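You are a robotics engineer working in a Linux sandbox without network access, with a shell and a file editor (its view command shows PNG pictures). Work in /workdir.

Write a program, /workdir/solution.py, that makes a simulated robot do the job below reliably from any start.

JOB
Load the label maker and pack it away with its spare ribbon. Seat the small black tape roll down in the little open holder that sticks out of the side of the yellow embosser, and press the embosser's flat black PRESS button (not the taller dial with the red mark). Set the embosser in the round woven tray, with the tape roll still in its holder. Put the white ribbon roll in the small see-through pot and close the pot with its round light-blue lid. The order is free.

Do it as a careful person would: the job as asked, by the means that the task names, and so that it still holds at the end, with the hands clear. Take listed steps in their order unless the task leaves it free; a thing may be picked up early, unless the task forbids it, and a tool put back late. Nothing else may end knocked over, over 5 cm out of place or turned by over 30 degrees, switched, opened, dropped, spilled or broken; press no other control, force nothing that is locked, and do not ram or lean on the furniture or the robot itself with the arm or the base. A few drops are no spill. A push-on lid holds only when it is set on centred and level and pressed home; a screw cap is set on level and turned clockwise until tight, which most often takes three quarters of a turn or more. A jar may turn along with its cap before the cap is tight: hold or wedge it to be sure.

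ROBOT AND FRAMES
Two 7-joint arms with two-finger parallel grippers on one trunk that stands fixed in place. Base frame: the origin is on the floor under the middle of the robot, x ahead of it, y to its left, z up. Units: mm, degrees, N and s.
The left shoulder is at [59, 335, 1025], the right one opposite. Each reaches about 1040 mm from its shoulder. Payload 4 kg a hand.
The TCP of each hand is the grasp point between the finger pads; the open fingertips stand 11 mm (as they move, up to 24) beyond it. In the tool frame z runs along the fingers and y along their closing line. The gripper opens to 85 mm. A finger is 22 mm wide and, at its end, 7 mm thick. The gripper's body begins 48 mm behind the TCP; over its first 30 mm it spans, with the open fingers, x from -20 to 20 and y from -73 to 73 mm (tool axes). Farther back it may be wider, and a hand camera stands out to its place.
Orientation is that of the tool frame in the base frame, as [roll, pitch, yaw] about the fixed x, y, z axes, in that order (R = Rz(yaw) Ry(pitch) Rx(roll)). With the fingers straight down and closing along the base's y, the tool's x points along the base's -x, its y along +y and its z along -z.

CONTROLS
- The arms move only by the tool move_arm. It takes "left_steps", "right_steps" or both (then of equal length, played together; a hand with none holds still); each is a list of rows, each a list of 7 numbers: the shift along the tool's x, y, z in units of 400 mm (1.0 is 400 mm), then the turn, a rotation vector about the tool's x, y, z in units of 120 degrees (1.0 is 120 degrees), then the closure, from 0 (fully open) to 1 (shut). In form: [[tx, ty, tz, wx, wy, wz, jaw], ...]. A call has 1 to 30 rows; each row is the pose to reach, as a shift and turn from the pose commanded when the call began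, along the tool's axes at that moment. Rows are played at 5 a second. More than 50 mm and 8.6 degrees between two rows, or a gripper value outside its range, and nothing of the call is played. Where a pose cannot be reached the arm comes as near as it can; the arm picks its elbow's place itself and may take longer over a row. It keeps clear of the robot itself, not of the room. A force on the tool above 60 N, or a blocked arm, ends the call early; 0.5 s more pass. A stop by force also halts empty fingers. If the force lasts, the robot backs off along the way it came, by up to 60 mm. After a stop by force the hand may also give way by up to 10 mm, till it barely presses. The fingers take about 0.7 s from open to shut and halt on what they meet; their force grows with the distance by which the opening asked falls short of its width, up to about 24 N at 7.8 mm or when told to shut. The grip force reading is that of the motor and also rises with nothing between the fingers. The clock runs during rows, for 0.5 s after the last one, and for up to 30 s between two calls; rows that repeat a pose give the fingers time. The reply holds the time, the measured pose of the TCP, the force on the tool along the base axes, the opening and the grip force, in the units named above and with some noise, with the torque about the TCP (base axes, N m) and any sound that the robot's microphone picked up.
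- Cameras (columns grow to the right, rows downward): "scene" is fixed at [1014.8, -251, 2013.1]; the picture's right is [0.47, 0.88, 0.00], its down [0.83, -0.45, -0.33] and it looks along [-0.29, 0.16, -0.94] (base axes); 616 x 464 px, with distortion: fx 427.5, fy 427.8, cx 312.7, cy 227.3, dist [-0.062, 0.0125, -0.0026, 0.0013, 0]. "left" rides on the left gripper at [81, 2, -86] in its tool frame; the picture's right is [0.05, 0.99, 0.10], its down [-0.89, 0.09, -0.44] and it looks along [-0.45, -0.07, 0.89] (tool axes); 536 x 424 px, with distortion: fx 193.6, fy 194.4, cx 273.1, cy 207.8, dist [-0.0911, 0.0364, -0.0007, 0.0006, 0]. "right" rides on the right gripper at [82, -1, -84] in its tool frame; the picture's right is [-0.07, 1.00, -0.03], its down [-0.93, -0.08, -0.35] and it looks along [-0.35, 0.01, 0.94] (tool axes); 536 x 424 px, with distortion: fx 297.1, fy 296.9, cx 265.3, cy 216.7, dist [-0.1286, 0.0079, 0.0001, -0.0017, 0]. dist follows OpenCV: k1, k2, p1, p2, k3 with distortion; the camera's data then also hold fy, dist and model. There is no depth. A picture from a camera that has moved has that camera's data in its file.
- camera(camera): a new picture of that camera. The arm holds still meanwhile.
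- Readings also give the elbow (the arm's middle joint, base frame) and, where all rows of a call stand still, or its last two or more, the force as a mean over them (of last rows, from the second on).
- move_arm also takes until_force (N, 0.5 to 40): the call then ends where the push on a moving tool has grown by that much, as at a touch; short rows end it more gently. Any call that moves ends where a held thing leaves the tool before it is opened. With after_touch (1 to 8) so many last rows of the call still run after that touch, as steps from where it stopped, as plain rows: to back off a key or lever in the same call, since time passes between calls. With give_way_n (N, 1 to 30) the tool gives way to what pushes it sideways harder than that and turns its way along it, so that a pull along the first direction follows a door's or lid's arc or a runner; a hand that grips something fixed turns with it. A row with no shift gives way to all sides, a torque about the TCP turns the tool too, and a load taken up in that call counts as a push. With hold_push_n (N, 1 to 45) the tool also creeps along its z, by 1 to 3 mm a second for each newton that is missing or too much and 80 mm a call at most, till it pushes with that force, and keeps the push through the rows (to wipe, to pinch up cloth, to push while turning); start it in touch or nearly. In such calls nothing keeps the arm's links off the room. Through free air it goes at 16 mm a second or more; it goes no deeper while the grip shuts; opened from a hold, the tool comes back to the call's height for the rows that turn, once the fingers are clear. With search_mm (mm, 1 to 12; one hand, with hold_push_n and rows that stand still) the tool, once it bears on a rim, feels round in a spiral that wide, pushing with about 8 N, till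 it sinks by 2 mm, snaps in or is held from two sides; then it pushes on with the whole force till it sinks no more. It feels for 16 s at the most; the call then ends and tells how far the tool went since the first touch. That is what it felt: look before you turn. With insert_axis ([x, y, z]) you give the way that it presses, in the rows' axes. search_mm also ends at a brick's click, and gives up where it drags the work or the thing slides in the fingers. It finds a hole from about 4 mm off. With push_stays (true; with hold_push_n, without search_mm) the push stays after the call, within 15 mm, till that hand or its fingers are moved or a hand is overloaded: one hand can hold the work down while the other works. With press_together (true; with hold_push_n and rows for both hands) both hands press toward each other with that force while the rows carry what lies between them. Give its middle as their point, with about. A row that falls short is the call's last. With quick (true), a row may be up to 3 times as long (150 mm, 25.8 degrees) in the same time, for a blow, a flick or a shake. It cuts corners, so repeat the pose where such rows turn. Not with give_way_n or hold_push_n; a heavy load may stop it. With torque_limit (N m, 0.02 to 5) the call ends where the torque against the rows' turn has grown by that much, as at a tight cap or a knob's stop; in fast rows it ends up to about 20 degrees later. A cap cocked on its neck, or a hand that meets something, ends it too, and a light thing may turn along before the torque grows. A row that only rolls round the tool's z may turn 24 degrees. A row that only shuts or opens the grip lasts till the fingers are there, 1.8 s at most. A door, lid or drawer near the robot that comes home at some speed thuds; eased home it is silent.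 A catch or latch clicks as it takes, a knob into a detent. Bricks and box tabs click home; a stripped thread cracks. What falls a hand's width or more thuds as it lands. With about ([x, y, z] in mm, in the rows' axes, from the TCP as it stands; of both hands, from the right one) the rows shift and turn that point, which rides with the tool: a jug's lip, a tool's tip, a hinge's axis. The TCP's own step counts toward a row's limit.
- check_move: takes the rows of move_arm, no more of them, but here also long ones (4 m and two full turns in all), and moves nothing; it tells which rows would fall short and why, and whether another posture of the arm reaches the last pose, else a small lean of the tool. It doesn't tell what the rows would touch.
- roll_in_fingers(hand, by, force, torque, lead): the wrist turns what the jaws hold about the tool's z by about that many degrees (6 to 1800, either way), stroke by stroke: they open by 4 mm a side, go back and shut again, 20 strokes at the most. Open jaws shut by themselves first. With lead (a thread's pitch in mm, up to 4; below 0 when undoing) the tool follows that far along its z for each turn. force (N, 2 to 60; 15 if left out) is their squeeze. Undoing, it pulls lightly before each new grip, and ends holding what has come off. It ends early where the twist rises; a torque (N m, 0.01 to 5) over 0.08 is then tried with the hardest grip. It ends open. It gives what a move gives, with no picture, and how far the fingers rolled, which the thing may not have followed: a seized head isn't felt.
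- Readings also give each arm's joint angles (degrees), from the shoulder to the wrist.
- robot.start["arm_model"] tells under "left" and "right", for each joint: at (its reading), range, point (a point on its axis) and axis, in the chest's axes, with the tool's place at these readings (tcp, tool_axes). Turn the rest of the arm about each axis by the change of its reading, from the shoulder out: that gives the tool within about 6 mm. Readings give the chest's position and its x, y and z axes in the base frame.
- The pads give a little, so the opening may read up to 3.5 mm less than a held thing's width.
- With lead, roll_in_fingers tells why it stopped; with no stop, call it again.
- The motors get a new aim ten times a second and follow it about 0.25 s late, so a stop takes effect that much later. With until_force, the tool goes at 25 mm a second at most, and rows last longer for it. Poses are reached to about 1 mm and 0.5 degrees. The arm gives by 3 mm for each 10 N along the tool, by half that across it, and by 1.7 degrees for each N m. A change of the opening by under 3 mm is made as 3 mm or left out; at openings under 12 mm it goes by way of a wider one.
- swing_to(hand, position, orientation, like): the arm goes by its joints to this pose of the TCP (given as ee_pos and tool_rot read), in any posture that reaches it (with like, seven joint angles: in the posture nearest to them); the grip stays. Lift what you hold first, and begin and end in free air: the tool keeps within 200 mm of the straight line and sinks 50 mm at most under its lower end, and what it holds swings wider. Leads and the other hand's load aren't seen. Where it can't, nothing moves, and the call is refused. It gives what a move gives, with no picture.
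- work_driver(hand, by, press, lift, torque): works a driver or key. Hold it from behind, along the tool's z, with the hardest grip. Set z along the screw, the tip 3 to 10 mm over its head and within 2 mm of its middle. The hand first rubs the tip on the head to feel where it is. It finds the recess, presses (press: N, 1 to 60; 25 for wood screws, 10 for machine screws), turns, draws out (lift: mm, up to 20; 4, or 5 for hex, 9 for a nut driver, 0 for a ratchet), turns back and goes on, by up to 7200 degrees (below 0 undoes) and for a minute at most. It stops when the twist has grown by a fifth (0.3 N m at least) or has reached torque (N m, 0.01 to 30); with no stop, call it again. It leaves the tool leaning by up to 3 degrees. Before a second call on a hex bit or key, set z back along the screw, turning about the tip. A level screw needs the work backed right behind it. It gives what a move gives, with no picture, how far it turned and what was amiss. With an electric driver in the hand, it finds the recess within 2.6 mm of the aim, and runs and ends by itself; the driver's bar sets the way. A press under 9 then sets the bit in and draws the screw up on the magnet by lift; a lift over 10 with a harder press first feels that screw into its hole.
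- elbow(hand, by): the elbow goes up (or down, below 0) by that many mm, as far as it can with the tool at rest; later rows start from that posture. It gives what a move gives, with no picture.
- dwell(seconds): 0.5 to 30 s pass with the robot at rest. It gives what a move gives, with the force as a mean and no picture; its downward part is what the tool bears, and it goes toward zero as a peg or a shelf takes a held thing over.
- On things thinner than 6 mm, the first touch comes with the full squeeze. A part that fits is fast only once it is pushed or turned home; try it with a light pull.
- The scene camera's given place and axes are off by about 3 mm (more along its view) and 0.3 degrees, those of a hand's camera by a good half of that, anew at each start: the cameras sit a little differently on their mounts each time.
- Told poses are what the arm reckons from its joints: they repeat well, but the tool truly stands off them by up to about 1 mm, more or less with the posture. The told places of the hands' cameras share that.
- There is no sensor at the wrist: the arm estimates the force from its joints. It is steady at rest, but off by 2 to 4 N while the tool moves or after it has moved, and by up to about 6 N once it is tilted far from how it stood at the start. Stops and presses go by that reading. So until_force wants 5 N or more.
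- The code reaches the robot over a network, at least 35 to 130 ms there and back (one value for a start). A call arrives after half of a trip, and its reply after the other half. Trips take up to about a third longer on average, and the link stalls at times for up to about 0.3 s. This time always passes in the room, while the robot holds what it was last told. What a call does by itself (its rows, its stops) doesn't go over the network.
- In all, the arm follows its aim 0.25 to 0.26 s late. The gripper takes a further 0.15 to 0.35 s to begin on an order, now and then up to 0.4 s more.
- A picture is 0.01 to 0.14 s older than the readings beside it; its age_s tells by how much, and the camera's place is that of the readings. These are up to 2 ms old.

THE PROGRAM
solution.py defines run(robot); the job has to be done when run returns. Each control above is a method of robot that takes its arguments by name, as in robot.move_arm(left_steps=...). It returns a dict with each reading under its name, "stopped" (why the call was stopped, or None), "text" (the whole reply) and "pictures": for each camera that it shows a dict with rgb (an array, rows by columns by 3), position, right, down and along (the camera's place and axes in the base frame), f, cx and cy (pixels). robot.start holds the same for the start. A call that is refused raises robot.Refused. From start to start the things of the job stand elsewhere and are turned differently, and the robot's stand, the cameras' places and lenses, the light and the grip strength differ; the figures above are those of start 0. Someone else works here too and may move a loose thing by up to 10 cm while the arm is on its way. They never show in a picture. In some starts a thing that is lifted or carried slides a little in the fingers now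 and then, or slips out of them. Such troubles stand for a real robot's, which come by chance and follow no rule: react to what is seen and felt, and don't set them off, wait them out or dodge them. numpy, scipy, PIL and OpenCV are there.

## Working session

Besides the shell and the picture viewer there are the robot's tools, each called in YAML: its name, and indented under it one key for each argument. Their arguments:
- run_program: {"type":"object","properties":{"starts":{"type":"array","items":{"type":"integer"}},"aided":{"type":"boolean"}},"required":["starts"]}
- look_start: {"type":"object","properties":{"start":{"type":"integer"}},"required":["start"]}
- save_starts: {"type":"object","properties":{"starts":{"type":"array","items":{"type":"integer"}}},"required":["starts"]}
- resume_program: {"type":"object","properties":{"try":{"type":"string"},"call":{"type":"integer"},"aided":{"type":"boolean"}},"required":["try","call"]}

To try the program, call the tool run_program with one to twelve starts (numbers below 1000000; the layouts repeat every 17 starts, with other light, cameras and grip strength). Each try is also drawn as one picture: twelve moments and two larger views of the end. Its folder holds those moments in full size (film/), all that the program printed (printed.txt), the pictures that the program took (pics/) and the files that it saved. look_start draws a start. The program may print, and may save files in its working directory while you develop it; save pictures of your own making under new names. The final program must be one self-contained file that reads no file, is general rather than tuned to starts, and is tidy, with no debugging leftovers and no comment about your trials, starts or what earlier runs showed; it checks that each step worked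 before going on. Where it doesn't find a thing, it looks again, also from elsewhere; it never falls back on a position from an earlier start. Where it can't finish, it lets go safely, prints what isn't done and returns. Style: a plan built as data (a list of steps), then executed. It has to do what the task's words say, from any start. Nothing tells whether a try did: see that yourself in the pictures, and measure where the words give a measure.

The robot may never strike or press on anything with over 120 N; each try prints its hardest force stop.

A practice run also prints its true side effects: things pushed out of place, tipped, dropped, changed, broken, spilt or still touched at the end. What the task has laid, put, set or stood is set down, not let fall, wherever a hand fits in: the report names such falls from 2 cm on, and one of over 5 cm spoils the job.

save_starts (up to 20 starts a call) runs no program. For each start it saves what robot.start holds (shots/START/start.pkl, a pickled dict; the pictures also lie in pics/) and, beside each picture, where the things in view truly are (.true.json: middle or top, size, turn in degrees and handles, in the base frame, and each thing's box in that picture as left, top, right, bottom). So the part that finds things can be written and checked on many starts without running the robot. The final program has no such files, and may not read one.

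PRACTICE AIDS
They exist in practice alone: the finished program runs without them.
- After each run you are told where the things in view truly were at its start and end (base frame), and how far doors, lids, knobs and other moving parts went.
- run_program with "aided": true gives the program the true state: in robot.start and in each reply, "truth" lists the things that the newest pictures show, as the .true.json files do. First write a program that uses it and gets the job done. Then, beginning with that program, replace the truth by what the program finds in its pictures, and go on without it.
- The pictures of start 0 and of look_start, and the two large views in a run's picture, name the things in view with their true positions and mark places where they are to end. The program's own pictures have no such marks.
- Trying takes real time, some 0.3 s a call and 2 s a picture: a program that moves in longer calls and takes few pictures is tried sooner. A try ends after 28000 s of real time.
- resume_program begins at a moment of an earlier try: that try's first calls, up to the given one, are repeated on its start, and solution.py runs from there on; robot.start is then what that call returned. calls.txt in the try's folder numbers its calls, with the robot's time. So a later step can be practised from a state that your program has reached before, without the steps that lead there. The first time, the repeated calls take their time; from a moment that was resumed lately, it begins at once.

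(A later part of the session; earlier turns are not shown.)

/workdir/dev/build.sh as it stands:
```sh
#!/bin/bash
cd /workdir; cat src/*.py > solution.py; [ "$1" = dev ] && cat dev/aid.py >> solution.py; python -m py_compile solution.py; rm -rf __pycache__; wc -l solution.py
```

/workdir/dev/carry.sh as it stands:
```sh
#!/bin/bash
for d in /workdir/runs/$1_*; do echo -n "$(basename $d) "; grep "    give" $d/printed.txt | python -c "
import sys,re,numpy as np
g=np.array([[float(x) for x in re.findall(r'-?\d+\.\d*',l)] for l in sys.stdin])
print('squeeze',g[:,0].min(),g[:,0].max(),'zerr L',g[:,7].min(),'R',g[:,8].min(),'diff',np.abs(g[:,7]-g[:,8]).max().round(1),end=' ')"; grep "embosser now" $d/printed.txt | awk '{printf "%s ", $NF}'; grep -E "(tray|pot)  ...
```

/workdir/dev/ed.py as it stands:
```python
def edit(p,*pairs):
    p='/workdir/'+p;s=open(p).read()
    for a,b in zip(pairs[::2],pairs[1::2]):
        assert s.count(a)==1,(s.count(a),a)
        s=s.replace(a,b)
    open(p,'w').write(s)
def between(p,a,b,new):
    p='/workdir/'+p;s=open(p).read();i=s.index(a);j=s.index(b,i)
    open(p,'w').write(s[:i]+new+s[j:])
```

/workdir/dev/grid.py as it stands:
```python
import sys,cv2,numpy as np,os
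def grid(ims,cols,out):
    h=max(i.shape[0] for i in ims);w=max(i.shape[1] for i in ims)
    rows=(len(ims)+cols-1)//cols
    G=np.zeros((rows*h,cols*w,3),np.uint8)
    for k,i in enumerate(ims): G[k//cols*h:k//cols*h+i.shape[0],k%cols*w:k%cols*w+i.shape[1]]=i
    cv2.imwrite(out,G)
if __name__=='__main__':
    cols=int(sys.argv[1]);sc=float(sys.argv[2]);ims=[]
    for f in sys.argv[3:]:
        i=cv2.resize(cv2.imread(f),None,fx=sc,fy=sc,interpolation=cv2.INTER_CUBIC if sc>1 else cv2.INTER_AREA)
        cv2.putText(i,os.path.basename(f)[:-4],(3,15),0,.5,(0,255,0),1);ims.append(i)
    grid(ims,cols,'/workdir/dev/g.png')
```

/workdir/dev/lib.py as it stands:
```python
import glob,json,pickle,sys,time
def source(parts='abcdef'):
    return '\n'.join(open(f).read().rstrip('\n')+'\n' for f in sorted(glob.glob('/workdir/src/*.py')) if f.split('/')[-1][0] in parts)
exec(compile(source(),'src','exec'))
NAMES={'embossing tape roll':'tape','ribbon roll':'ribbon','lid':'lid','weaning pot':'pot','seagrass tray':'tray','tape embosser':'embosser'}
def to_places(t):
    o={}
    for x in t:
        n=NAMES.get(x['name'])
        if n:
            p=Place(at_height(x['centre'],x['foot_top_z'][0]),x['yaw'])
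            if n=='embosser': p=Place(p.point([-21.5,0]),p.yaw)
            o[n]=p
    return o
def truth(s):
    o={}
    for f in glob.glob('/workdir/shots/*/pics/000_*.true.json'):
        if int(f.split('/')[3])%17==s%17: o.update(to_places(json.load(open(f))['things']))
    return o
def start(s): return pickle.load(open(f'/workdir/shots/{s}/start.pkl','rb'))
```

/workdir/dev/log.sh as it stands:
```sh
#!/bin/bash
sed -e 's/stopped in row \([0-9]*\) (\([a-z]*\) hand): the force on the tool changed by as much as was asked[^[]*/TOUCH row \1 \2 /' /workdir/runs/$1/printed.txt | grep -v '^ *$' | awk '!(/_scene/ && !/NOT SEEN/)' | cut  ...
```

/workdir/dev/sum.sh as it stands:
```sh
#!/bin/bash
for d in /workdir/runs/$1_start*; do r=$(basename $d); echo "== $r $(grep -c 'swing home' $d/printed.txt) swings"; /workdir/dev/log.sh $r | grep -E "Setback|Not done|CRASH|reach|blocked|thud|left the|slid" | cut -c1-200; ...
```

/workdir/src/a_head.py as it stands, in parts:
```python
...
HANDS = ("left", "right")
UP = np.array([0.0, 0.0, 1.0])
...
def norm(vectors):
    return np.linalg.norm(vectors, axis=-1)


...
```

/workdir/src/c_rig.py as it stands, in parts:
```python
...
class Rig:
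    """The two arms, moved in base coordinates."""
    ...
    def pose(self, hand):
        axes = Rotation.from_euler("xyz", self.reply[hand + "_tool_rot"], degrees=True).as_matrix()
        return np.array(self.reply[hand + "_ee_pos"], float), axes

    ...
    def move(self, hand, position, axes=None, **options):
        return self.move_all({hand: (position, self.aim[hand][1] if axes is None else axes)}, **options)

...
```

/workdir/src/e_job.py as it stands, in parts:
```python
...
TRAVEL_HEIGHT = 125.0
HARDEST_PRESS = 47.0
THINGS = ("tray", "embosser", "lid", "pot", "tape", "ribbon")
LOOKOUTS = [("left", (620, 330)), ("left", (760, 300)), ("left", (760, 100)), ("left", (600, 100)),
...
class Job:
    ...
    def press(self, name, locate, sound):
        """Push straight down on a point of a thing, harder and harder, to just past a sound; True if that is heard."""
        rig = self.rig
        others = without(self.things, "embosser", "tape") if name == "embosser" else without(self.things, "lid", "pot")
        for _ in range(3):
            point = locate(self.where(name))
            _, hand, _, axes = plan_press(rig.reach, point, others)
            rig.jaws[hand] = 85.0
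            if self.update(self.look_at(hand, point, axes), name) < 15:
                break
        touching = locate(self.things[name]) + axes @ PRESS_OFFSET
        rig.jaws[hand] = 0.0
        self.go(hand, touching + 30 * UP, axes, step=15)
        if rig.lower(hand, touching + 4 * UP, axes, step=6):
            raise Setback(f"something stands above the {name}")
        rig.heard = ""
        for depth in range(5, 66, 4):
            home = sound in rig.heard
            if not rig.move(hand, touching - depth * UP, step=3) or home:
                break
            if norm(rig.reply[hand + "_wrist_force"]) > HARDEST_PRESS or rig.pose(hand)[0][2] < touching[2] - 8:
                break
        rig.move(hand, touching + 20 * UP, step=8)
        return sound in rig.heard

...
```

```bash
cd /workdir/dev && time python t3.py 2>&1 | tail -80
```

```text
0 2.4s c20 yaw -105>-110 L66 r1000 | n180 lean 58 out 24 A h 31 m 18/22 c 100 m 16/11 c 4 | n0 lean 27 out 18 A h 28 m 61/38 c 70 m 74/93 c 22
     tape: right lean 3 cost 6 (put 6) az 2>70; ribbon: left lean 18 cost 3 (put 2) az -55>-5; lid: left lean 18 cost 3 (put 2) az -48>-5; 
1 3.9s c39 yaw -5>10 L66 r930 | n90 lean 38 out 24 A h 27 m 57/73 c 83 m 35/16 c 2 | n-90 lean 27 out 18 B h 23 m 69/58 c 6 m 25/29 c 7
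     tape: right lean 15 cost 22 (put 19) az 38>10; ribbon: left lean 3 cost 4 (put 4) az -32>-89; lid: left lean 3 cost 6 (put 4) az -64>91; 
2 2.4s c15 yaw -97>-100 L66 r923 | n180 lean 46 out 24 A h 29 m 18/32 c 8 m 38/29 c 12 | n0 lean 27 out 18 A h 28 m 69/86 c 31 m 75/94 c 25
     tape: right lean 3 cost 6 (put 5) az 20>80; ribbon: left lean 6 cost 1 (put 0) az -33>-19; lid: left lean 6 cost 2 (put 0) az 34>-19; 
3 2.3s c15 yaw -82>-100 L66 r855 | n180 lean 38 out 24 A h 27 m 44/61 c 63 m 54/34 c 14 | n0 lean 42 out 24 A h 31 m 53/38 c 12 m 21/37 c 17
     tape: right lean 33 cost 10 (put 7) az 31>80; ribbon: left lean 3 cost 1 (put 0) az 6>3; lid: left lean 3 cost 2 (put 0) az -41>3; 
4 2.3s c14 yaw -89>-100 L66 r902 | n180 lean 42 out 24 A h 28 m 29/46 c 11 m 47/28 c 13 | n0 lean 27 out 18 A h 28 m 54/32 c 7 m 70/89 c 25
     tape: right lean 3 cost 6 (put 5) az 1>80; ribbon: left lean 9 cost 1 (put 0) az -38>-19; lid: left lean 9 cost 1 (put 0) az -16>-19; 
5 2.3s c13 yaw 100>100 L66 r882 | n0 lean 38 out 24 A h 30 m 29/48 c 24 m 52/31 c 12 | n180 lean 34 out 24 A h 26 m 64/43 c 30 m 95/91 c 19
     tape: right lean 21 cost 12 (put 10) az 42>-80; ribbon: left lean 6 cost 1 (put 0) az -31>-8; lid: left lean 6 cost 0 (put 0) az 5>-8; 
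6 2.3s c15 yaw 88>90 L66 r869 | n0 lean 38 out 24 A h 30 m 40/57 c 98 m 53/42 c 20 | n180 lean 21 out 18 A h 24 m 50/26 c 7 m 91/71 c 21
     tape: right lean 3 cost 8 (put 6) az 0>-90; ribbon: left lean 3 cost 2 (put 0) az -58>-5; lid: left lean 3 cost 0 (put 0) az -19>-5; 
7 2.4s c29 yaw 100>100 L66 r877 | n0 lean 38 out 24 A h 30 m 36/55 c 76 m 56/38 c 20 | n180 lean 31 out 24 A h 25 m 30/9 c 0 m 96/77 c 17
     tape: right lean 9 cost 8 (put 5) az 23>-80; ribbon: left lean 3 cost 3 (put 2) az -9>-63; lid: left lean 3 cost 3 (put 2) az -20>-63; 
8 2.9s c30 yaw -28>-80 L66 r956 | n180 lean 48 out 36 A h 27 m 84/84 c 15 m 29/21 c 3 | n0 lean 48 out 18 A h 31 m 42/26 c 12 m 62/51 c 17
     tape: right lean 3 cost 11 (put 9) az -20>100; ribbon: left lean 12 cost 6 (put 0) az -45>-10; lid: left lean 3 cost 0 (put 0) az -21>-10; 
9 2.4s c12 yaw -103>-100 L66 r965 | n180 lean 52 out 30 A h 29 m 34/42 c 41 m 22/25 c 10 | n0 lean 27 out 18 A h 28 m 67/82 c 23 m 79/97 c 13
     tape: right lean 6 cost 7 (put 5) az 1>80; ribbon: left lean 18 cost 1 (put 0) az -14>-15; lid: left lean 18 cost 0 (put 0) az -10>-15; 
10 2.4s c24 yaw -88>-110 L66 r929 | n180 lean 52 out 30 A h 29 m 30/35 c 22 m 41/27 c 3 | n0 lean 38 out 24 A h 30 m 57/43 c 92 m 33/50 c 16
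     tape: right lean 6 cost 12 (put 12) az 39>56; ribbon: left lean 3 cost 2 (put 2) az -29>-61; lid: left lean 3 cost 2 (put 2) az 2>-61; 
11 2.5s c23 yaw -95>-100 L66 r971 | n180 lean 52 out 30 A h 29 m 21/30 c 16 m 28/15 c 3 | n0 lean 27 out 18 A h 28 m 56/34 c 11 m 83/88 c 25
     tape: right lean 24 cost 17 (put 16) az 34>73; ribbon: left lean 15 cost 2 (put 0) az -51>-17; lid: left lean 15 cost 0 (put 0) az -15>-17; 
12 4.5s c35 yaw -174>136 L28 r794 | n-90 lean 43 out 18 A h 29 m 21/29 c 12 m 17/11 c 12 | n90 lean 60 out 30 A h 31 m 46/46 c 9 m 37/42 c 56
12 2.8s c25 yaw 136>90 L66 r997 | n0 lean 60 out 30 A h 33 m 54/62 c 15 m 17/23 c 2 | n180 lean 54 out 24 A h 30 m 43/30 c 58 m 51/64 c 7
     tape: right lean 3 cost 8 (put 5) az -7>-90; ribbon: left lean 21 cost 2 (put 0) az -77>-16; lid: left lean 21 cost 0 (put 0) az -16>-16; 
13 2.5s c11 yaw 97>100 L66 r888 | n0 lean 38 out 30 A h 30 m 40/54 c 43 m 53/35 c 15 | n180 lean 33 out 30 A h 23 m 83/74 c 32 m 71/55 c 12
     tape: right lean 3 cost 8 (put 6) az -16>-80; ribbon: left lean 6 cost 2 (put 2) az -39>1; lid: left lean 6 cost 2 (put 1) az -38>1; 
14 2.5s c16 yaw 94>100 L66 r866 | n0 lean 34 out 24 A h 29 m 39/58 c 94 m 52/31 c 13 | n180 lean 19 out 18 A h 23 m 45/21 c 7 m 50/26 c 34
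     tape: right lean 12 cost 9 (put 7) az 26>-80; ribbon: left lean 6 cost 1 (put 0) az -59>-7; lid: left lean 3 cost 0 (put 0) az -3>-7; 
15 2.3s c19 yaw -86>-100 L66 r919 | n180 lean 48 out 30 A h 28 m 23/35 c 41 m 37/35 c 5 | n0 lean 42 out 24 A h 31 m 45/62 c 19 m 38/52 c 17
     tape: right lean 27 cost 16 (put 12) az 45>73; ribbon: left lean 6 cost 5 (put 2) az -36>-67; lid: left lean 3 cost 2 (put 2) az -25>-67; 
16 2.4s c11 yaw -85>-100 L66 r891 | n180 lean 42 out 24 A h 28 m 42/58 c 71 m 47/35 c 13 | n0 lean 46 out 24 A h 31 m 41/39 c 80 m 27/37 c 15
     tape: right lean 3 cost 7 (put 5) az 23>80; ribbon: left lean 3 cost 5 (put 3) az -28>-87; lid: left lean 3 cost 6 (put 3) az 63>-87; 
real	0m55.935s
user	0m53.880s
sys	0m1.428s
```

run_program:
  starts: [17]
  aided: true

```text
start 17: the program ran to its end; ended at 228 s after 134 calls; force stops 0; side effects: none; picture: runs/027_start17/film.png
truly, at the start (base frame, mm): embossing tape roll middle [639.0, -203.0, 910.0], turned 17.0 degrees; tape embosser tape bay top [825.0, -166.0, 913.0], turned -105.0 degrees; tape embosser press button middle [866.0, -108.0, 953.0], slid to -0.0 (shut 0.0, open 3.0); tape embosser middle [817.0, -118.0, 927.0], turned -105.0 degrees; seagrass tray middle [725.0, -442.0, 928.0], turned -8.0 degrees; ribbon roll middle [641.0, -70.0, 914.0], turned 81.0 degrees; weaning pot middle [815.0, 263.0, 928.0], turned 95.0 degrees
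truly, at the end (base frame, mm): embossing tape roll middle [704.0, -506.0, 926.0], turned 84.0 degrees; tape embosser tape bay top [702.0, -503.0, 919.0], turned -110.0 degrees; tape embosser press button middle [748.0, -450.0, 959.0], slid to -0.0 (shut 0.0, open 3.0); tape embosser middle [699.0, -455.0, 933.0], turned -110.0 degrees; seagrass tray middle [724.0, -442.0, 928.0], turned -8.0 degrees; tape embosser size wheel middle [673.0, -423.0, 966.0], turned to 0.0 degrees (shut 0.0, open 180.0); stained shirt middle [738.0, 490.0, 917.0], turned -92.0 degrees; stain brush middle [722.0, 342.0, 921.0], turned 13.0 degrees
truly, parts that move: tape embosser press button slides from 0 (shut) to 3 (open) mm: -0 at the start, -0 to 3 on the way, -0 at the end; tape embosser size wheel turns from 0 (shut) to 180 (open) degrees: 0 at the start, 0 to 0 on the way, 0 at the end; sorting island colours bin turns from 0 (shut) to 38 (open) degrees: -0 at the start, -0 to -0 on the way, -0 at the end; sorting island darks bin turns from 0 (shut) to 38 (open) degrees: -0 at the start, -0 to -0 on the way, -0 at the end
```

```bash
cd /workdir && dev/sum.sh 027; dev/carry.sh 027; dev/log.sh 027_start17 200 | tail -150
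```

```text
== 027_start17 2 swings
027_start17 squeeze 12.6 13.0 zerr L -3.4 R -3.5 diff 3.3 4 
    swing home left t 6.6
    swing home right t 13.3
#2 t13.3 survey
#3 t13.3 feel_counter
    lower short 0.0 give [-0.1 -0.4  0.1]
    #6 t25.1 TOUCH row 9 left [] [([640.2, 177.6, 928.1], [0.9, -0.5, -0.2], 0.0)]
    #7 t26.3 TOUCH row 3 left [] [([640.1, 177.5, 928.1], [0.7, -0.4, -0.6], 0.0)]
    lower short 33.6 give [0. 0. 0.]
    floor 903.1 904.0
#7 t26.3 survey
    012_left ribbon [640.8 -68.6 903.1] -0.0 like 1.50 err [-0.2  1.4 -0.9] -0.0 tilt 0
    014_left ribbon [641.3 -69.1 903.1] 0.0 like 1.50 err [ 0.3  0.9 -0.9] 0.0 tilt 0
    camera shift left -1.0
    017_right tape [ 638.2 -201.2  903.1] -0.0 like 1.50 err [-0.8  1.8 -0.9] -0.0 tilt 0
    019_right tape [ 638.  -201.2  903.1] -0.0 like 1.50 err [-1.   1.8 -0.9] -0.0 tilt 0
    camera shift right 0.3
#19 t50.7 carry_embosser
#19 t50.7 inspect tray
    021_right tray [ 724.3 -440.7  903.1] -0.0 like 1.00 err [-0.7  1.3 -0.9] -0.0 tilt 0
#21 t53.0 inspect embosser
    023_right embosser [820.3 -95.5 903.1] -104.6 like 1.48 err [-2.2  1.7 -0.9] 0.4 tilt 0
    carry cost 19 Place(foot=array([ 703.6, -434.1,  908.4]), yaw=-110) 66.0
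    026_right stands_at embosser [ 1.3 -1.   0. ] 0.94
    028_right stands_at embosser [ 1.3 -1.1  0. ] 0.87
    030_right stands_at embosser [ 1.4 -1.4  0. ] 0.76
#30 t69.0 move_embosser
    give 13.0 [array([ 6.9, 13.1, -0.1]), array([ -0.9, -11.6,   0.2])] z err [-0.1  0.2]
    give 12.9 [array([ 6.8, 13.1, -3.4]), array([ -0.5, -11.6,  -3.5])] z err [-3.4 -3.5]
    give 12.8 [array([ 6.8, 13.2, -3.8]), array([ -0.2, -11.4,  -3.3])] z err [-2.1 -1.6]
    give 12.7 [array([ 7.6, 13. , -4. ]), array([ -0.3, -11.2,  -3.5])] z err [-1.2 -1. ]
    give 12.7 [array([ 7.6, 13.3, -4.1]), array([ -0.9, -10.7,  -2.6])] z err [-0.7  0.4]
    give 12.8 [array([ 8. , 12.7, -3.7]), array([ -1.1, -11.3,  -3.4])] z err [ 0.1 -0.6]
    give 12.6 [array([ 7.8, 12.2, -4.2]), array([ -1. , -11.5,  -2.9])] z err [-0.4  0.2]
    give 12.8 [array([ 8.5, 12.5, -5.3]), array([ -2.2, -11. ,  -2.2])] z err [-1.3  0.8]
    give 12.7 [array([ 9.1, 12.3, -5. ]), array([ -1.9, -10.8,  -2.3])] z err [-0.4  0.3]
    give 12.9 [array([ 8.8, 10.7, -5.8]), array([ -2.5, -12.6,  -2.6])] z err [-1.  -0.1]
    give 12.9 [array([ 8.7, 10.8, -6.5]), array([ -3.1, -12.3,  -2.1])] z err [-1.1  0.4]
      ~ embosser now [ 706.7 -434.9  962. ] (was [822.6 -97.2 904. ]) tilt 4
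    give 12.8 [array([ 9.1, 11.2, -8.6]), array([ -3.1, -11.6,  -1.7])] z err [-2.7  0.6]
#46 t94.3 inspect embosser
    050_right embosser [ 705.2 -432.8  908.4] -110.2 like 1.31 err [-1.2  2.  -1.6] -0.2 tilt 0
#50 t103.0 pick_up tape
    052_right tape [ 638.  -201.6  903.1] 0.0 like 1.50 err [-1.   1.4 -0.9] 0.0 tilt 0
    lower short 0.0 give [-0.3 -0.5  0. ]
    055_right stands_at tape [0.7 0.2 0. ] 0.97
#56 t112.0 put_in_place tape
      ~ tape now [ 677. -562. 1000.] (was [ 639. -203.  904.]) tilt 2
    059_right held lean 3 gap 31.5 drift [0. 1. 0.] offset [ -0.2   1.5 -28.2] true [ -1.   -0.6 -28. ] tilt 2
    059_right embosser [ 703.9 -435.9  908.4] -110.1 like 1.16 err [-2.4 -1.1 -1.6] -0.1 tilt 0
    lower short 0.0 give [-0.5 -0.1 -0.1]
      ~ tape now [ 701. -504.  940.] (was [ 677. -562. 1000.]) tilt 0
    062_right held lean 3 gap 31.5 drift [0. 1. 0.] offset [ -0.2   1.5 -28.2] true [ -1.5   0.2 -27.5] tilt 0
    062_right stands_at embosser [0.6 0.5 0. ] 0.87
    lower short 0.0 give [ 0.1 -0.1  0. ]
      ~ tape now [ 704. -506.  920.] (was [ 701. -504.  940.]) tilt 0
    068_right embosser [ 703.8 -435.5  908.4] -110.2 like 1.16 err [-2.5 -0.7 -1.6] -0.2 tilt 0
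    068_right tape [ 702.3 -506.8  918.1] -0.0 like 0.94 err [-1.7 -0.8 -1.9] -0.0 tilt 0
#68 t128.2 press embosser click
    070_right embosser [ 705.6 -432.9  908.4] -110.3 like 1.06 err [-0.8  1.9 -1.6] -0.3 tilt 0
    lower short 0.0 give [-0.4 -0.2 -0.2]
    #73 t136.6  ['heard: click'] [([752.2, -449.3, 984.4], [-3.6, -1.8, 4.2], 0.0)]
#75 t138.9 pick_up ribbon
    079_left ribbon [641.1 -68.8 903.1] 0.0 like 1.26 err [ 0.1  1.2 -0.9] 0.0 tilt 0
    lower short 0.0 give [-0.   0.3  0.5]
    082_left stands_at ribbon [ 0.3 -0.3  0. ] 0.99
#83 t155.5 put_in_place ribbon
      ~ ribbon now [731. 273. 991.] (was [641. -70. 904.]) tilt 0
    086_left held lean 18 gap 34.8 drift [-0.4  0.3  0. ] offset [  8.8   0.1 -36.1] true [  6.8   0.1 -35.5] tilt 0
    086_left pot [814.9 264.2 903.1] -0.0 like 1.50 err [-0.1  1.2 -0.9] -0.0 tilt 0
    lower short 0.0 give [ 0.1  0.3 -0.6]
      ~ ribbon now [782. 267. 963.] (was [731. 273. 991.]) tilt 0
    089_left held lean 18 gap 34.8 drift [-0.4  0.3  0. ] offset [  8.8   0.1 -36.1] true [  6.6  -0.3 -35.5] tilt 0
    089_left stands_at pot [ 0.  -0.2  0. ] 1.00
    lower short 0.0 give [ 0.   0.4 -0.2]
      ~ ribbon now [816. 264. 908.] (was [782. 267. 963.]) tilt 0
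    095_left pot [814.8 264.1 903.1] -0.0 like 1.41 err [-0.2  1.1 -0.9] -0.0 tilt 0
    095_left stands_at pot [ 0. -0.  0.] 1.00
    095_left ribbon [814.8 264.1 907.1] 0.0 like 0.00 err [-1.2  0.1 -0.9] 0.0 tilt 0
#95 t170.8 pick_up lid
    097_left lid [688.3 242.3 903.1] -0.0 like 1.50 err [-0.7  0.3 -0.9] -0.0 tilt 0
    lower short 0.0 give [ 0.4 -0.3 -0.3]
    100_left stands_at lid [-0.  -0.1  0. ] 1.00
#101 t180.4 put_in_place lid
      ~ lid now [ 731.  274. 1006.] (was [689. 242. 904.]) tilt 1
    104_left held lean 18 gap 69.3 drift [-0.5  0.2  0. ] offset [  6.5  -0.1 -20. ] true [  5.9   0.3 -20.6] tilt 1
    104_left pot [814.9 264.4 903.1] -0.0 like 1.49 err [-0.1  1.4 -0.9] -0.0 tilt 0
    lower short 0.0 give [ 0.1  0.3 -0.3]
      ~ lid now [781. 268. 962.] (was [ 731.  274. 1006.]) tilt 1
    107_left held lean 18 gap 69.3 drift [-0.5  0.2  0. ] offset [  6.5  -0.1 -20. ] true [  5.7   0.3 -20.1] tilt 1
    107_left stands_at pot [-0.1 -0.4  0. ] 1.00
    #109 t191.1 TOUCH row 9 left [] [([815.7, 260.1, 972.3], [0.8, 1.2, 1.0], 69.3)]
    #110 t192.5 TOUCH row 4 left [] [([815.0, 260.7, 972.2], [-0.4, 1.0, 1.0], 69.3)]
    lower short 12.8 give [0. 0. 0.]
    #113 t201.2 TOUCH row 5 left [] [([823.8, 263.7, 968.1], [0.4, 1.1, -0.1], 69.3)]
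    #114 t202.6 TOUCH row 4 left [] [([823.7, 263.6, 968.0], [0.4, 0.7, 0.3], 69.3)]
    lower short 10.1 give [0. 0. 0.]
      ~ lid now [814. 265. 947.] (was [781. 268. 962.]) tilt 0
    119_left lid [813.6 265.4 946.1] 0.0 like 1.35 err [-0.4  0.4 -0.9] 0.0 tilt 0
#119 t208.3 press lid snap
    121_left lid [813.2 265.7 946.1] 0.0 like 1.50 err [-0.8  0.7 -0.9] 0.0 tilt 0
    lower short 0.0 give [-0.4  0.1  0.2]
    #129 t220.2  ['heard: snap'] [([815.1, 265.7, 980.2], [-3.1, 1.2, 21.2], 0.0)]
#133 t228.2 survey
Done: the arms are ready
Done: the counter's height is known
Done: the left camera is trued up
Done: the right camera is trued up
Done: the embosser stands in the tray
Done: the tape roll sits in its holder
Done: the PRESS button has been pressed
Done: the ribbon roll lies in the pot
Done: the pot is closed with its lid
calls 134
```

View /workdir/runs/027_start17/film.png

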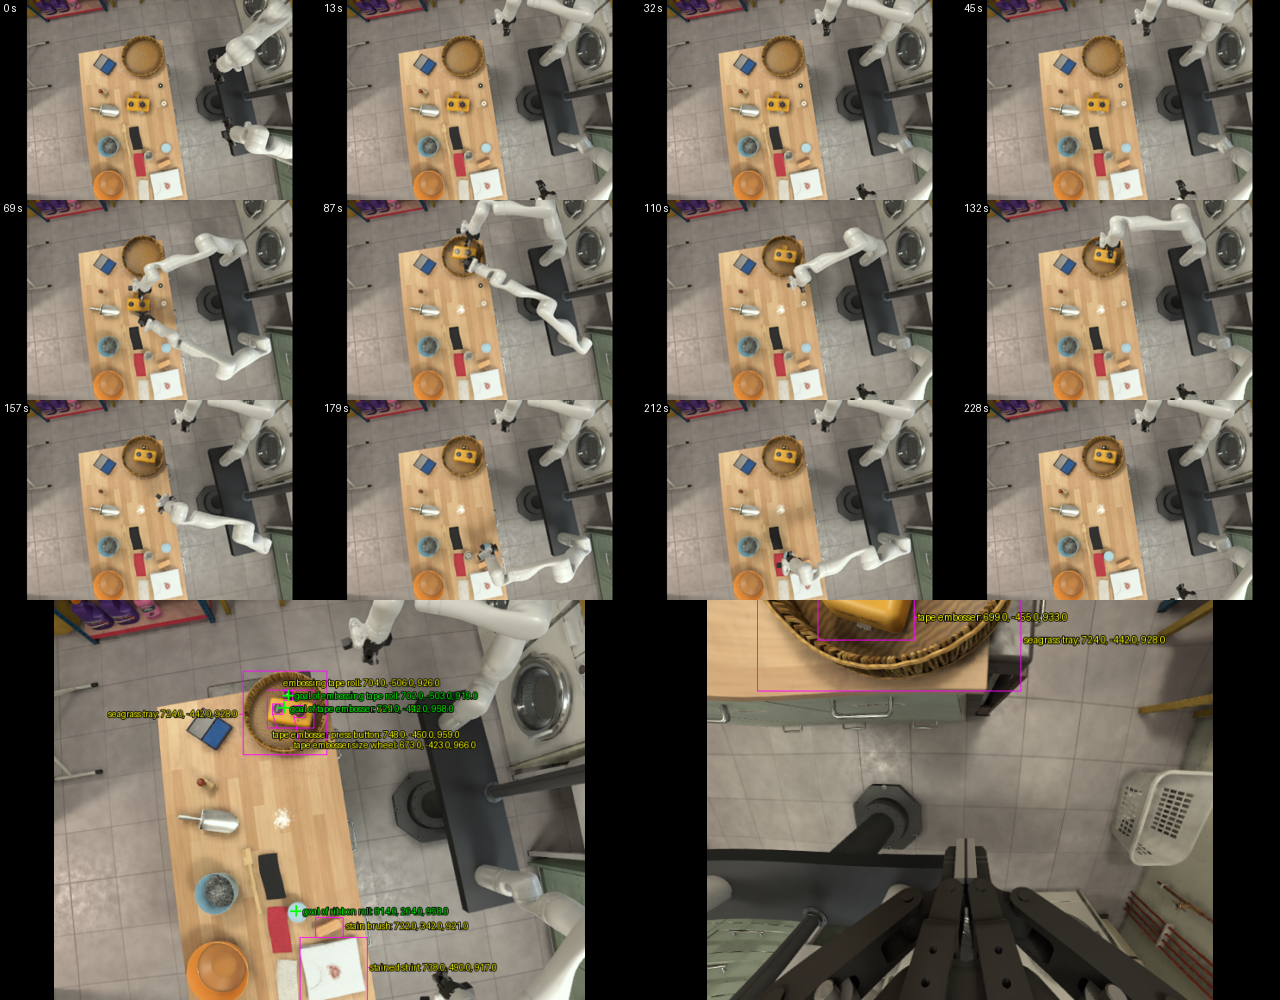

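```bash
cd /workdir && grep -H "heard: snap" runs/*/printed.txt | sed -e 's/runs.//' -e 's/.printed.txt: */ /' | cut -c1-190 | sort -t_ -k2.6n | awk '{print}' ; grep -H "blocked" runs/*/printed.txt | cut -c1-330 | head -20; ls runs | tail -20
```

```text
013_start0 #120 t221.1  ['heard: snap'] [([817.7, 263.1, 980.8], [-2.1, 1.5, 11.2], 0.0)]
012_start1 #128 t240.1  ['heard: snap'] [([618.1, 341.2, 973.6], [-3.6, 1.3, 20.9], 0.0)]
019_start1 #117 t210.8  ['heard: snap'] [([618.0, 340.0, 973.8], [-4.2, 0.1, 20.9], 0.0)]
019_start2 #120 t206.8  ['heard: snap'] [([711.9, 103.8, 982.3], [-4.9, -0.2, 37.7], 0.0)]
013_start3 #115 t195.4  ['heard: snap'] [([726.8, 362.6, 975.8], [-2.7, 1.2, 28.9], 0.0)]
019_start4 #193 t368.5  ['heard: snap'] [([725.9, 95.3, 976.2], [-1.8, 0.9, 12.6], 0.0)]
012_start5 #121 t208.1  ['heard: snap'] [([746.2, 233.6, 981.2], [-4.5, -0.2, 23.7], 0.0)]
019_start6 #127 t205.6  ['heard: snap'] [([729.6, 275.8, 980.7], [-4.0, 0.1, 32.1], 0.0)]
019_start7 #119 t200.5  ['heard: snap'] [([651.9, 196.2, 975.4], [-3.7, 1.2, 37.0], 0.0)]
013_start8 #130 t205.2  ['heard: snap', 'stops so far: 1'] [([727.7, 213.2, 984.3], [-1.9, -2.3, 11.3], 0.0)]
019_start8 #119 t200.4  ['heard: snap'] [([722.8, 216.7, 983.8], [-1.7, 2.0, 26.6], 0.0)]
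019_start9 #129 t241.0  ['heard: snap'] [([792.0, 138.5, 969.6], [-1.8, 1.3, 7.8], 0.0)]
019_start10 #133 t234.1  ['heard: snap'] [([647.6, 218.5, 974.2], [-5.8, 2.0, 37.8], 0.0)]
019_start11 #121 t204.8  ['heard: snap'] [([768.3, 113.9, 969.9], [-3.3, 1.8, 22.1], 0.0)]
020_start12 #133 t243.5  ['heard: snap'] [([800.3, 144.5, 978.6], [0.3, 0.9, 7.3], 0.0)]
020_start13 #128 t231.1  ['heard: snap'] [([754.0, 342.9, 972.4], [-2.4, -0.5, 13.5], 0.0)]
007_start14 press -26 t 137.0 | l d[ 0.7 -0.1 25. ] F[-4.7, 0.9, 30.6] g0.0  ['heard: snap']
020_start15 #148 t268.0  ['heard: snap'] [([644.4, 42.1, 982.4], [-0.6, -1.6, 8.7], 0.0)]
020_start16 #125 t219.3  ['heard: snap'] [([669.2, 151.2, 979.3], [-1.5, 2.2, 19.8], 0.0)]
020_start17 #120 t214.1  ['heard: snap'] [([811.1, 260.4, 980.1], [-3.1, 1.2, 20.9], 0.0)]
021_start17 #129 t216.2  ['heard: snap'] [([818.2, 264.6, 979.8], [-5.7, 0.9, 21.3], 0.0)]
025_start17 #136 t250.5 stopped in row 5 (left hand): the force on the tool changed by as much as was asked; the commanded pose now lies on the row's line ['heard: snap'] [([822.8, 263.9, 96
027_start17 #129 t220.2  ['heard: snap'] [([815.1, 265.7, 980.2], [-3.1, 1.2, 21.2], 0.0)]
020_start18 #102 t194.9 stopped in row 4 (left hand): the force on the tool changed by as much as was asked; the commanded pose now lies on the row's line ['heard: snap'] [([607.8, 350.0, 95
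020_start20 #107 t200.5 stopped in row 4 (left hand): the force on the tool changed by as much as was asked; the commanded pose now lies on the row's line ['heard: snap'] [([714.7, 368.8, 96
020_start22 #141 t267.4  ['heard: snap'] [([741.7, 231.6, 981.5], [-1.9, -1.8, 13.9], 0.0)]
021_start22 #140 t245.1  ['heard: snap'] [([743.3, 229.2, 981.4], [-2.0, 0.2, 15.3], 0.0)]
025_start24 #139 t257.6 stopped in row 4 (left hand): the force on the tool changed by as much as was asked; the commanded pose now lies on the row's line ['heard: snap'] [([642.9, 192.2, 96
025_start25 #147 t256.6  ['heard: snap'] [([721.4, 220.3, 983.8], [-2.9, 2.1, 30.3], 0.0)]
025_start26 #155 t273.4  ['heard: snap'] [([797.3, 143.0, 969.1], [-5.7, 1.0, 28.9], 0.0)]
025_start27 #152 t285.7  ['heard: snap'] [([645.0, 222.2, 974.8], [-1.3, 1.6, 22.9], 0.0)]
025_start28 #152 t282.4  ['heard: snap'] [([767.3, 115.5, 970.1], [-4.2, 1.4, 18.0], 0.0)]
020_start29 #138 t253.2  ['heard: snap'] [([791.7, 133.5, 978.1], [-3.5, 2.5, 27.3], 0.0)]
025_start29 #163 t299.9  ['heard: snap'] [([799.6, 116.6, 978.0], [-2.2, 3.5, 29.0], 0.0)]
020_start31 #120 t206.8  ['heard: snap'] [([720.0, 246.9, 973.5], [-3.6, -0.3, 35.2], 0.0)]
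020_start32 #122 t215.0  ['heard: snap'] [([642.7, 39.7, 981.7], [-2.1, 1.4, 22.9], 0.0)]
020_start33 #121 t209.9  ['heard: snap'] [([667.4, 149.3, 979.2], [-5.7, 2.2, 37.9], 0.0)]
021_start34 #143 t244.1  ['heard: snap'] [([818.3, 263.8, 980.3], [-4.6, -0.6, 30.0], 0.0)]
025_start35 #152 t271.5  ['heard: snap'] [([619.9, 340.4, 974.6], [-4.8, -1.4, 33.3], 0.0)]
025_start42 #148 t260.8  ['heard: snap'] [([718.3, 212.1, 983.7], [-5.6, 1.2, 31.1], 0.0)]
021_start46 #149 t254.1  ['heard: snap'] [([792.2, 113.1, 979.2], [-2.1, 0.0, 20.8], 0.0)]
025_start51 #163 t287.2  ['heard: snap'] [([818.5, 259.6, 980.1], [-4.1, 2.5, 26.7], 0.0)]
025_start63 #174 t328.9 stopped in row 5 (left hand): the force on the tool changed by as much as was asked; the commanded pose now lies on the row's line ['heard: snap'] [([808.0, 106.4, 96
025_start68 #155 t271.2  ['heard: snap'] [([818.6, 262.7, 980.5], [-7.6, 0.1, 29.6], 0.0)]
026_start68 32 271.6 [819.8, 262.6, 981.2] [-179.9, -23.3, -5.2] [-2.6, 0.0, -0.5] stopped in row 8 (left hand): the arm was blocked; the commanded pose is now the measured one ['heard: snap
runs/013_start8/printed.txt:    #118 t190.0 stopped in row 2 (left hand): the arm was blocked; the commanded pose is now the measured one ['stops so far: 1'] [([728.6, 216.5, 988.4], [0.1, 0.0, 3.3], 0.0)]
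runs/025_start68/printed.txt:    #156 t272.7 stopped in row 2 (left hand): the arm was blocked; the commanded pose is now the measured one ['stops so far: 1'] [([819.9, 262.6, 981.1], [-2.8, -1.4, -0.2], 0.0)]
runs/026_start68/printed.txt:32 271.6 [819.8, 262.6, 981.2] [-179.9, -23.3, -5.2] [-2.6, 0.0, -0.5] stopped in row 8 (left hand): the arm was blocked; the commanded pose is now the measured one ['heard: snap', 'stops so far: 1']
runs/026_start68/printed.txt:38 274.3 [824.8, 262.4, 981.2] [-179.8, -25.7, -5.2] [-4.2, -0.4, 0.3] stopped in row 8 (left hand): the arm was blocked; the commanded pose is now the measured one ['stops so far: 2']
runs/026_start68/printed.txt:44 276.9 [831.3, 262.0, 980.9] [-179.8, -28.4, -5.3] [-3.0, -1.4, 1.1] stopped in row 8 (left hand): the arm was blocked; the commanded pose is now the measured one ['stops so far: 3']
021_start22
021_start34
021_start46
022_start17
023_start17
024_start17
025_start17
025_start24
025_start25
025_start26
025_start27
025_start28
025_start29
025_start35
025_start42
025_start51
025_start63
025_start68
026_start68
027_start17
```

```bash
cd /workdir && cat src/a_head.py src/b_see.py src/c_rig.py src/d_plan.py > solution.py && cat >> solution.py <<'EOF'

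np.set_printoptions(suppress=True, precision=1, linewidth=200)
def run(robot):
    st=dict(robot.start)
    rig=Rig.__new__(Rig);rig.robot=robot;rig.reply=st;rig.aim={h:rig.pose(h) for h in HANDS};rig.jaws={h:0. for h in HANDS};rig.heard=''
    h='left';p,A=rig.aim[h];t=p-4*UP
    def show(tag):
        r=rig.reply;print(tag,r['time_s'],r[h+'_ee_pos'],r[h+'_tool_rot'],r[h+'_wrist_force'],r[h+'_joint angles'],(r['stopped'] or '')[:90],[l for l in r['text'].split('\n') if 'heard' in l])
    def play(ds,**o): return rig.play({h:[(t-d*UP,A) for d in ds]},**o)
    show('start')
    play([0,3,6,10]);show(10)
    play([15,20]);show(20)
    play([25,30]);show(30)
    for d in (34,36,38,39,40,41,42):
        ok=play([d]);show(d)
        if not ok: break
    rig.play({h:[(rig.pose(h)[0]+5*UP,A),(p,A)]});show('back')
    for ds in ([0,5,10,20,30,45,45,30,15,0],[0,5,10,20,30,55,55,30,15,0],[0,5,10,20,35,84,84,35,15,0]):
        play(ds);show(ds)
        rig.play({h:[(rig.pose(h)[0]+5*UP,A),(p,A)]});show('back')
EOF
```

```text
(no output)
```

resume_program:
  try: "025_start68"
  call: 146

```text
start 68: the program ran to its end; ended at 280 s after 13 calls; force stops 1, the hardest at 76 N; side effects: the hand isn't clear of weaning pot/cap; picture: runs/028_start68/film.png
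truly, at the start (base frame, mm): embossing tape roll middle [639.0, -203.0, 910.0], turned 17.0 degrees; tape embosser tape bay top [825.0, -166.0, 913.0], turned -105.0 degrees; tape embosser press button middle [866.0, -108.0, 953.0], slid to -0.0 (shut 0.0, open 3.0); tape embosser middle [817.0, -118.0, 927.0], turned -105.0 degrees; seagrass tray middle [725.0, -442.0, 928.0], turned -8.0 degrees; ribbon roll middle [641.0, -70.0, 914.0], turned 81.0 degrees; weaning pot middle [815.0, 263.0, 928.0], turned 95.0 degrees; lid middle [688.0, 242.0, 909.0], turned -123.0 degrees; stain brush middle [722.0, 342.0, 921.0], turned 13.0 degrees
truly, at the end (base frame, mm): embossing tape roll middle [764.0, -234.0, 920.0], turned 71.0 degrees; tape embosser tape bay top [764.0, -233.0, 913.0], turned -107.0 degrees; tape embosser press button middle [807.0, -177.0, 953.0], slid to -0.0 (shut 0.0, open 3.0); tape embosser middle [758.0, -184.0, 927.0], turned -107.0 degrees; seagrass tray middle [725.0, -442.0, 928.0], turned -8.0 degrees; weaning pot middle [829.0, 262.0, 928.0], turned 96.0 degrees; lid middle [829.0, 262.0, 950.0], turned -70.0 degrees; worn sock middle [896.0, 322.0, 907.0], its own corners [[865.0, 407.0, 907.0], [857.0, 247.0, 907.0], [922.0, 239.0, 907.0], [933.0, 398.0, 908.0]], 100% lying open; stain brush middle [722.0, 342.0, 921.0], turned 13.0 degrees; worn sock middle [886.0, 133.0, 907.0], its own corners [[850.0, 215.0, 907.0], [851.0, 55.0, 908.0], [919.0, 51.0, 907.0], [918.0, 211.0, 908.0]], 100% lying open; wooden laundry paddle middle [956.0, 137.0, 908.0], turned -88.0 degrees; stained shirt middle [738.0, 490.0, 917.0], turned -92.0 degrees; worn sock middle [904.0, 512.0, 907.0], its own corners [[882.0, 599.0, 907.0], [855.0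, 441.0, 907.0], [922.0, 425.0, 907.0], [949.0, 584.0, 907.0]], 100% lying open; washing soda tub middle [1070.0, 146.0, 947.0], turned -58.0 degrees; soaking bowl middle [1111.0, 405.0, 947.0], turned -93.0 degrees; tape embosser size wheel middle [730.0, -153.0, 960.0], turned to 0.0 degrees (shut 0.0, open 180.0)
truly, parts that move: tape embosser press button slides from 0 (shut) to 3 (open) mm: -0 at the start, -0 to -0 on the way, -0 at the end; tape embosser size wheel turns from 0 (shut) to 180 (open) degrees: 0 at the start, 0 to 0 on the way, 0 at the end
start 262.5 [816.1, 263.0, 985.5] [179.9, -21.2, -5.1] [-1.8, -0.8, -1.9] [4.1, 52.4, -2.6, 39.1, 2.2, 67.4, -0.7]  []
10 263.8 [817.0, 262.9, 982.0] [180.0, -21.9, -5.1] [-2.5, -0.3, 7.0] [4.1, 51.9, -2.6, 40.9, 2.3, 65.3, -0.7]  []
20 264.8 [817.5, 262.9, 981.7] [-180.0, -22.4, -5.1] [-5.4, 0.1, 15.9] [4.1, 51.6, -2.6, 41.9, 2.3, 64.2, -0.8]  []
30 265.7 [817.9, 262.8, 981.4] [180.0, -23.0, -5.1] [-7.1, -0.1, 24.6] [4.0, 51.2, -2.6, 43.1, 2.3, 62.8, -0.8]  []
34 266.4 [818.3, 262.8, 981.4] [-180.0, -23.1, -5.1] [-7.9, 0.0, 27.6] [4.0, 51.2, -2.6, 43.3, 2.3, 62.5, -0.8]  []
36 267.2 [818.3, 262.8, 980.2] [180.0, -23.3, -5.1] [-8.2, 0.5, 29.6] [4.0, 51.0, -2.6, 43.8, 2.3, 61.9, -0.8]  ['heard: snap']
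38 268.6 [819.8, 262.8, 981.1] [180.0, -23.5, -5.1] [-2.7, -1.3, 0.0] [4.1, 50.9, -2.5, 43.9, 2.3, 61.8, -0.8] stopped in row 1 (left hand): the arm was blocked; the commanded pose is now the measured  []
back 269.6 [815.8, 263.2, 982.9] [179.9, -21.0, -5.0] [-2.3, -0.8, -1.9] [4.2, 52.6, -2.5, 39.0, 2.1, 67.4, -0.7]  []
[0, 5, 10, 20, 30, 45, 45, 30, 15, 0] 272.1 [816.5, 263.5, 981.1] [180.0, -21.1, -5.0] [-1.5, -0.5, 0.0] [4.2, 52.6, -2.4, 39.5, 2.1, 66.9, -0.7]  []
back 273.1 [816.0, 263.3, 983.6] [179.9, -21.0, -5.0] [-2.9, -1.1, -1.7] [4.2, 52.6, -2.4, 39.0, 2.1, 67.5, -0.7]  []
[0, 5, 10, 20, 30, 55, 55, 30, 15, 0] 275.6 [816.4, 263.5, 981.2] [-180.0, -21.1, -5.0] [-1.2, -1.1, 1.3] [4.2, 52.5, -2.3, 39.6, 2.0, 66.8, -0.6]  []
back 276.6 [816.2, 263.7, 983.8] [179.9, -21.0, -5.0] [-1.8, -1.0, -1.3] [4.2, 52.6, -2.3, 38.9, 2.0, 67.5, -0.6]  []
[0, 5, 10, 20, 35, 84, 84, 35, 15, 0] 278.5 [826.0, 262.1, 981.1] [180.0, -25.4, -5.0] [-3.3, -0.9, 1.4] [4.1, 50.3, -2.2, 45.8, 2.1, 58.5, -0.8] stopped in row 8 (left hand): the force on the tool passed its limit at 76 N (the readings []
back 279.5 [815.9, 263.2, 982.1] [-179.9, -21.6, -5.1] [-1.4, -0.5, -1.7] [4.3, 51.9, -2.1, 40.8, 2.0, 65.7, -0.7]  []
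```

```bash
cd /workdir && python - <<'EOF'
s=open('solution.py').read()
i=s.index("    show('start')")
s=s[:i]+'''    play([0,3,6,10,15,20,25,29]);show(29)
    for d in (33,35,37,39,41,45,49,53):
        ok=play([d,d,29]);show(d)
        if not ok: break
    for ds in ([50,50,50,29],[50,50,50,50,29],[50]*5+[29]):
        ok=play(ds);show(ds)
        if not ok: break
    rig.play({h:[(rig.pose(h)[0]+5*UP,A),(p+20*UP,A)]});show('back')
'''
open('solution.py','w').write(s)
EOF
```

```text
(no output)
```

resume_program:
  try: "025_start68"
  call: 146

```text
start 68: the program ran to its end; ended at 279 s after 13 calls; force stops 0; side effects: none; picture: runs/029_start68/film.png
truly, at the start (base frame, mm): embossing tape roll middle [639.0, -203.0, 910.0], turned 17.0 degrees; tape embosser tape bay top [825.0, -166.0, 913.0], turned -105.0 degrees; tape embosser press button middle [866.0, -108.0, 953.0], slid to -0.0 (shut 0.0, open 3.0); tape embosser middle [817.0, -118.0, 927.0], turned -105.0 degrees; seagrass tray middle [725.0, -442.0, 928.0], turned -8.0 degrees; ribbon roll middle [641.0, -70.0, 914.0], turned 81.0 degrees; weaning pot middle [815.0, 263.0, 928.0], turned 95.0 degrees; lid middle [688.0, 242.0, 909.0], turned -123.0 degrees; stain brush middle [722.0, 342.0, 921.0], turned 13.0 degrees
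truly, at the end (base frame, mm): embossing tape roll middle [764.0, -234.0, 920.0], turned 71.0 degrees; tape embosser tape bay top [764.0, -233.0, 913.0], turned -107.0 degrees; tape embosser press button middle [807.0, -177.0, 953.0], slid to -0.0 (shut 0.0, open 3.0); tape embosser middle [758.0, -184.0, 927.0], turned -107.0 degrees; seagrass tray middle [725.0, -442.0, 928.0], turned -8.0 degrees; weaning pot middle [817.0, 263.0, 928.0], turned 96.0 degrees; lid middle [817.0, 263.0, 950.0], turned -70.0 degrees; worn sock middle [895.0, 322.0, 907.0], its own corners [[865.0, 407.0, 907.0], [853.0, 248.0, 907.0], [921.0, 238.0, 907.0], [933.0, 398.0, 908.0]], 100% lying open; stain brush middle [722.0, 342.0, 921.0], turned 13.0 degrees; worn sock middle [886.0, 133.0, 907.0], its own corners [[850.0, 215.0, 907.0], [851.0, 55.0, 908.0], [919.0, 51.0, 907.0], [918.0, 211.0, 908.0]], 100% lying open; wooden laundry paddle middle [956.0, 137.0, 908.0], turned -88.0 degrees; stained shirt middle [738.0, 490.0, 917.0], turned -92.0 degrees; worn sock middle [904.0, 512.0, 907.0], its own corners [[882.0, 599.0, 907.0], [855.0, 441.0, 907.0], [922.0, 425.0, 907.0], [949.0, 584.0, 907.0]], 100% lying open; washing soda tub middle [1070.0, 146.0, 947.0], turned -58.0 degrees; soaking bowl middle [1111.0, 405.0, 947.0], turned -93.0 degrees; tape embosser size wheel middle [730.0, -153.0, 960.0], turned to 0.0 degrees (shut 0.0, open 180.0)
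truly, parts that move: tape embosser press button slides from 0 (shut) to 3 (open) mm: -0 at the start, -0 to -0 on the way, -0 at the end; tape embosser size wheel turns from 0 (shut) to 180 (open) degrees: 0 at the start, 0 to 0 on the way, 0 at the end
29 264.6 [817.9, 262.9, 981.4] [180.0, -22.9, -5.1] [-7.8, 0.5, 24.8] [4.0, 51.2, -2.6, 43.0, 2.3, 62.9, -0.8]  []
33 265.8 [818.4, 262.9, 981.4] [180.0, -23.0, -5.1] [-7.4, 0.6, 24.3] [4.0, 51.3, -2.6, 42.8, 2.3, 63.0, -0.8]  []
35 266.9 [818.6, 262.8, 981.4] [180.0, -23.1, -5.1] [-5.4, 0.6, 24.1] [4.1, 51.2, -2.5, 43.1, 2.3, 62.7, -0.8]  []
37 268.1 [818.5, 262.8, 980.2] [180.0, -22.9, -5.1] [-6.3, -0.1, 23.7] [4.1, 51.4, -2.5, 42.8, 2.3, 63.0, -0.8]  ['heard: snap']
39 269.2 [818.7, 262.8, 980.2] [179.9, -23.1, -5.1] [-4.3, -0.9, 23.1] [4.0, 51.3, -2.6, 43.1, 2.2, 62.6, -0.7]  []
41 270.3 [819.4, 262.8, 980.4] [-179.9, -22.8, -5.2] [-4.1, -1.0, 23.1] [4.1, 51.6, -2.4, 42.4, 2.3, 63.2, -0.8]  []
45 271.5 [819.7, 262.8, 980.4] [-179.9, -22.9, -5.1] [-4.3, -1.5, 22.8] [4.2, 51.6, -2.4, 42.3, 2.3, 63.3, -0.7]  []
49 272.6 [819.8, 262.8, 980.4] [-179.9, -23.0, -5.1] [-1.6, -1.4, 23.0] [4.2, 51.5, -2.4, 42.6, 2.2, 62.9, -0.8]  []
53 273.8 [820.1, 262.8, 980.3] [-179.9, -23.0, -5.1] [-3.2, -0.8, 22.4] [4.2, 51.6, -2.3, 42.5, 2.2, 63.0, -0.7]  []
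[50, 50, 50, 29] 275.1 [820.4, 262.7, 980.3] [-179.9, -23.0, -5.1] [-2.0, -1.1, 22.4] [4.2, 51.6, -2.3, 42.4, 2.2, 63.0, -0.7]  []
[50, 50, 50, 50, 29] 276.7 [820.6, 262.7, 980.3] [-179.9, -23.2, -5.1] [-0.1, -1.8, 22.3] [4.2, 51.5, -2.3, 42.7, 2.1, 62.7, -0.7]  []
[50, 50, 50, 50, 50, 29] 278.4 [820.9, 262.6, 980.3] [-179.9, -23.2, -5.1] [0.1, -1.5, 23.1] [4.2, 51.6, -2.2, 42.5, 2.1, 62.8, -0.7]  []
back 279.4 [816.4, 262.8, 1004.9] [-179.9, -20.9, -5.1] [-2.2, 0.3, -2.7] [4.4, 52.8, -2.1, 34.7, 1.9, 71.7, -0.5]  []
```

```bash
cd /workdir/dev && python - <<'EOF'
from ed import *
edit('src/e_job.py','''            home = sound in rig.heard
            if not rig.move(hand, touching - depth * UP, step=3) or home:
                break
            if norm(rig.reply[hand + "_wrist_force"]) > HARDEST_PRESS or rig.pose(hand)[0][2] < touching[2] - 8:
                break
''','''            home, rest = sound in rig.heard, min(depth, RESTING_DEPTH)
            if not rig.play({hand: [(touching - down * UP, axes) for down in (depth, depth, depth, rest)]}) or home:
                break
            push = rig.reply[hand + "_wrist_force"][2] * depth / rest
            if push > HARDEST_PRESS or rig.pose(hand)[0][2] < touching[2] - 8:
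                break
''','''HARDEST_PRESS = 47.0
''','''HARDEST_PRESS = 45.0  # N; the arm pushes with about 1 N for each mm that its aim lies too deep
RESTING_DEPTH = 29.0  # deeper pushes are kept brief, as the arm can't hold them
''')
EOF
cd ..; dev/build.sh dev
```

```text
1503 solution.py
```

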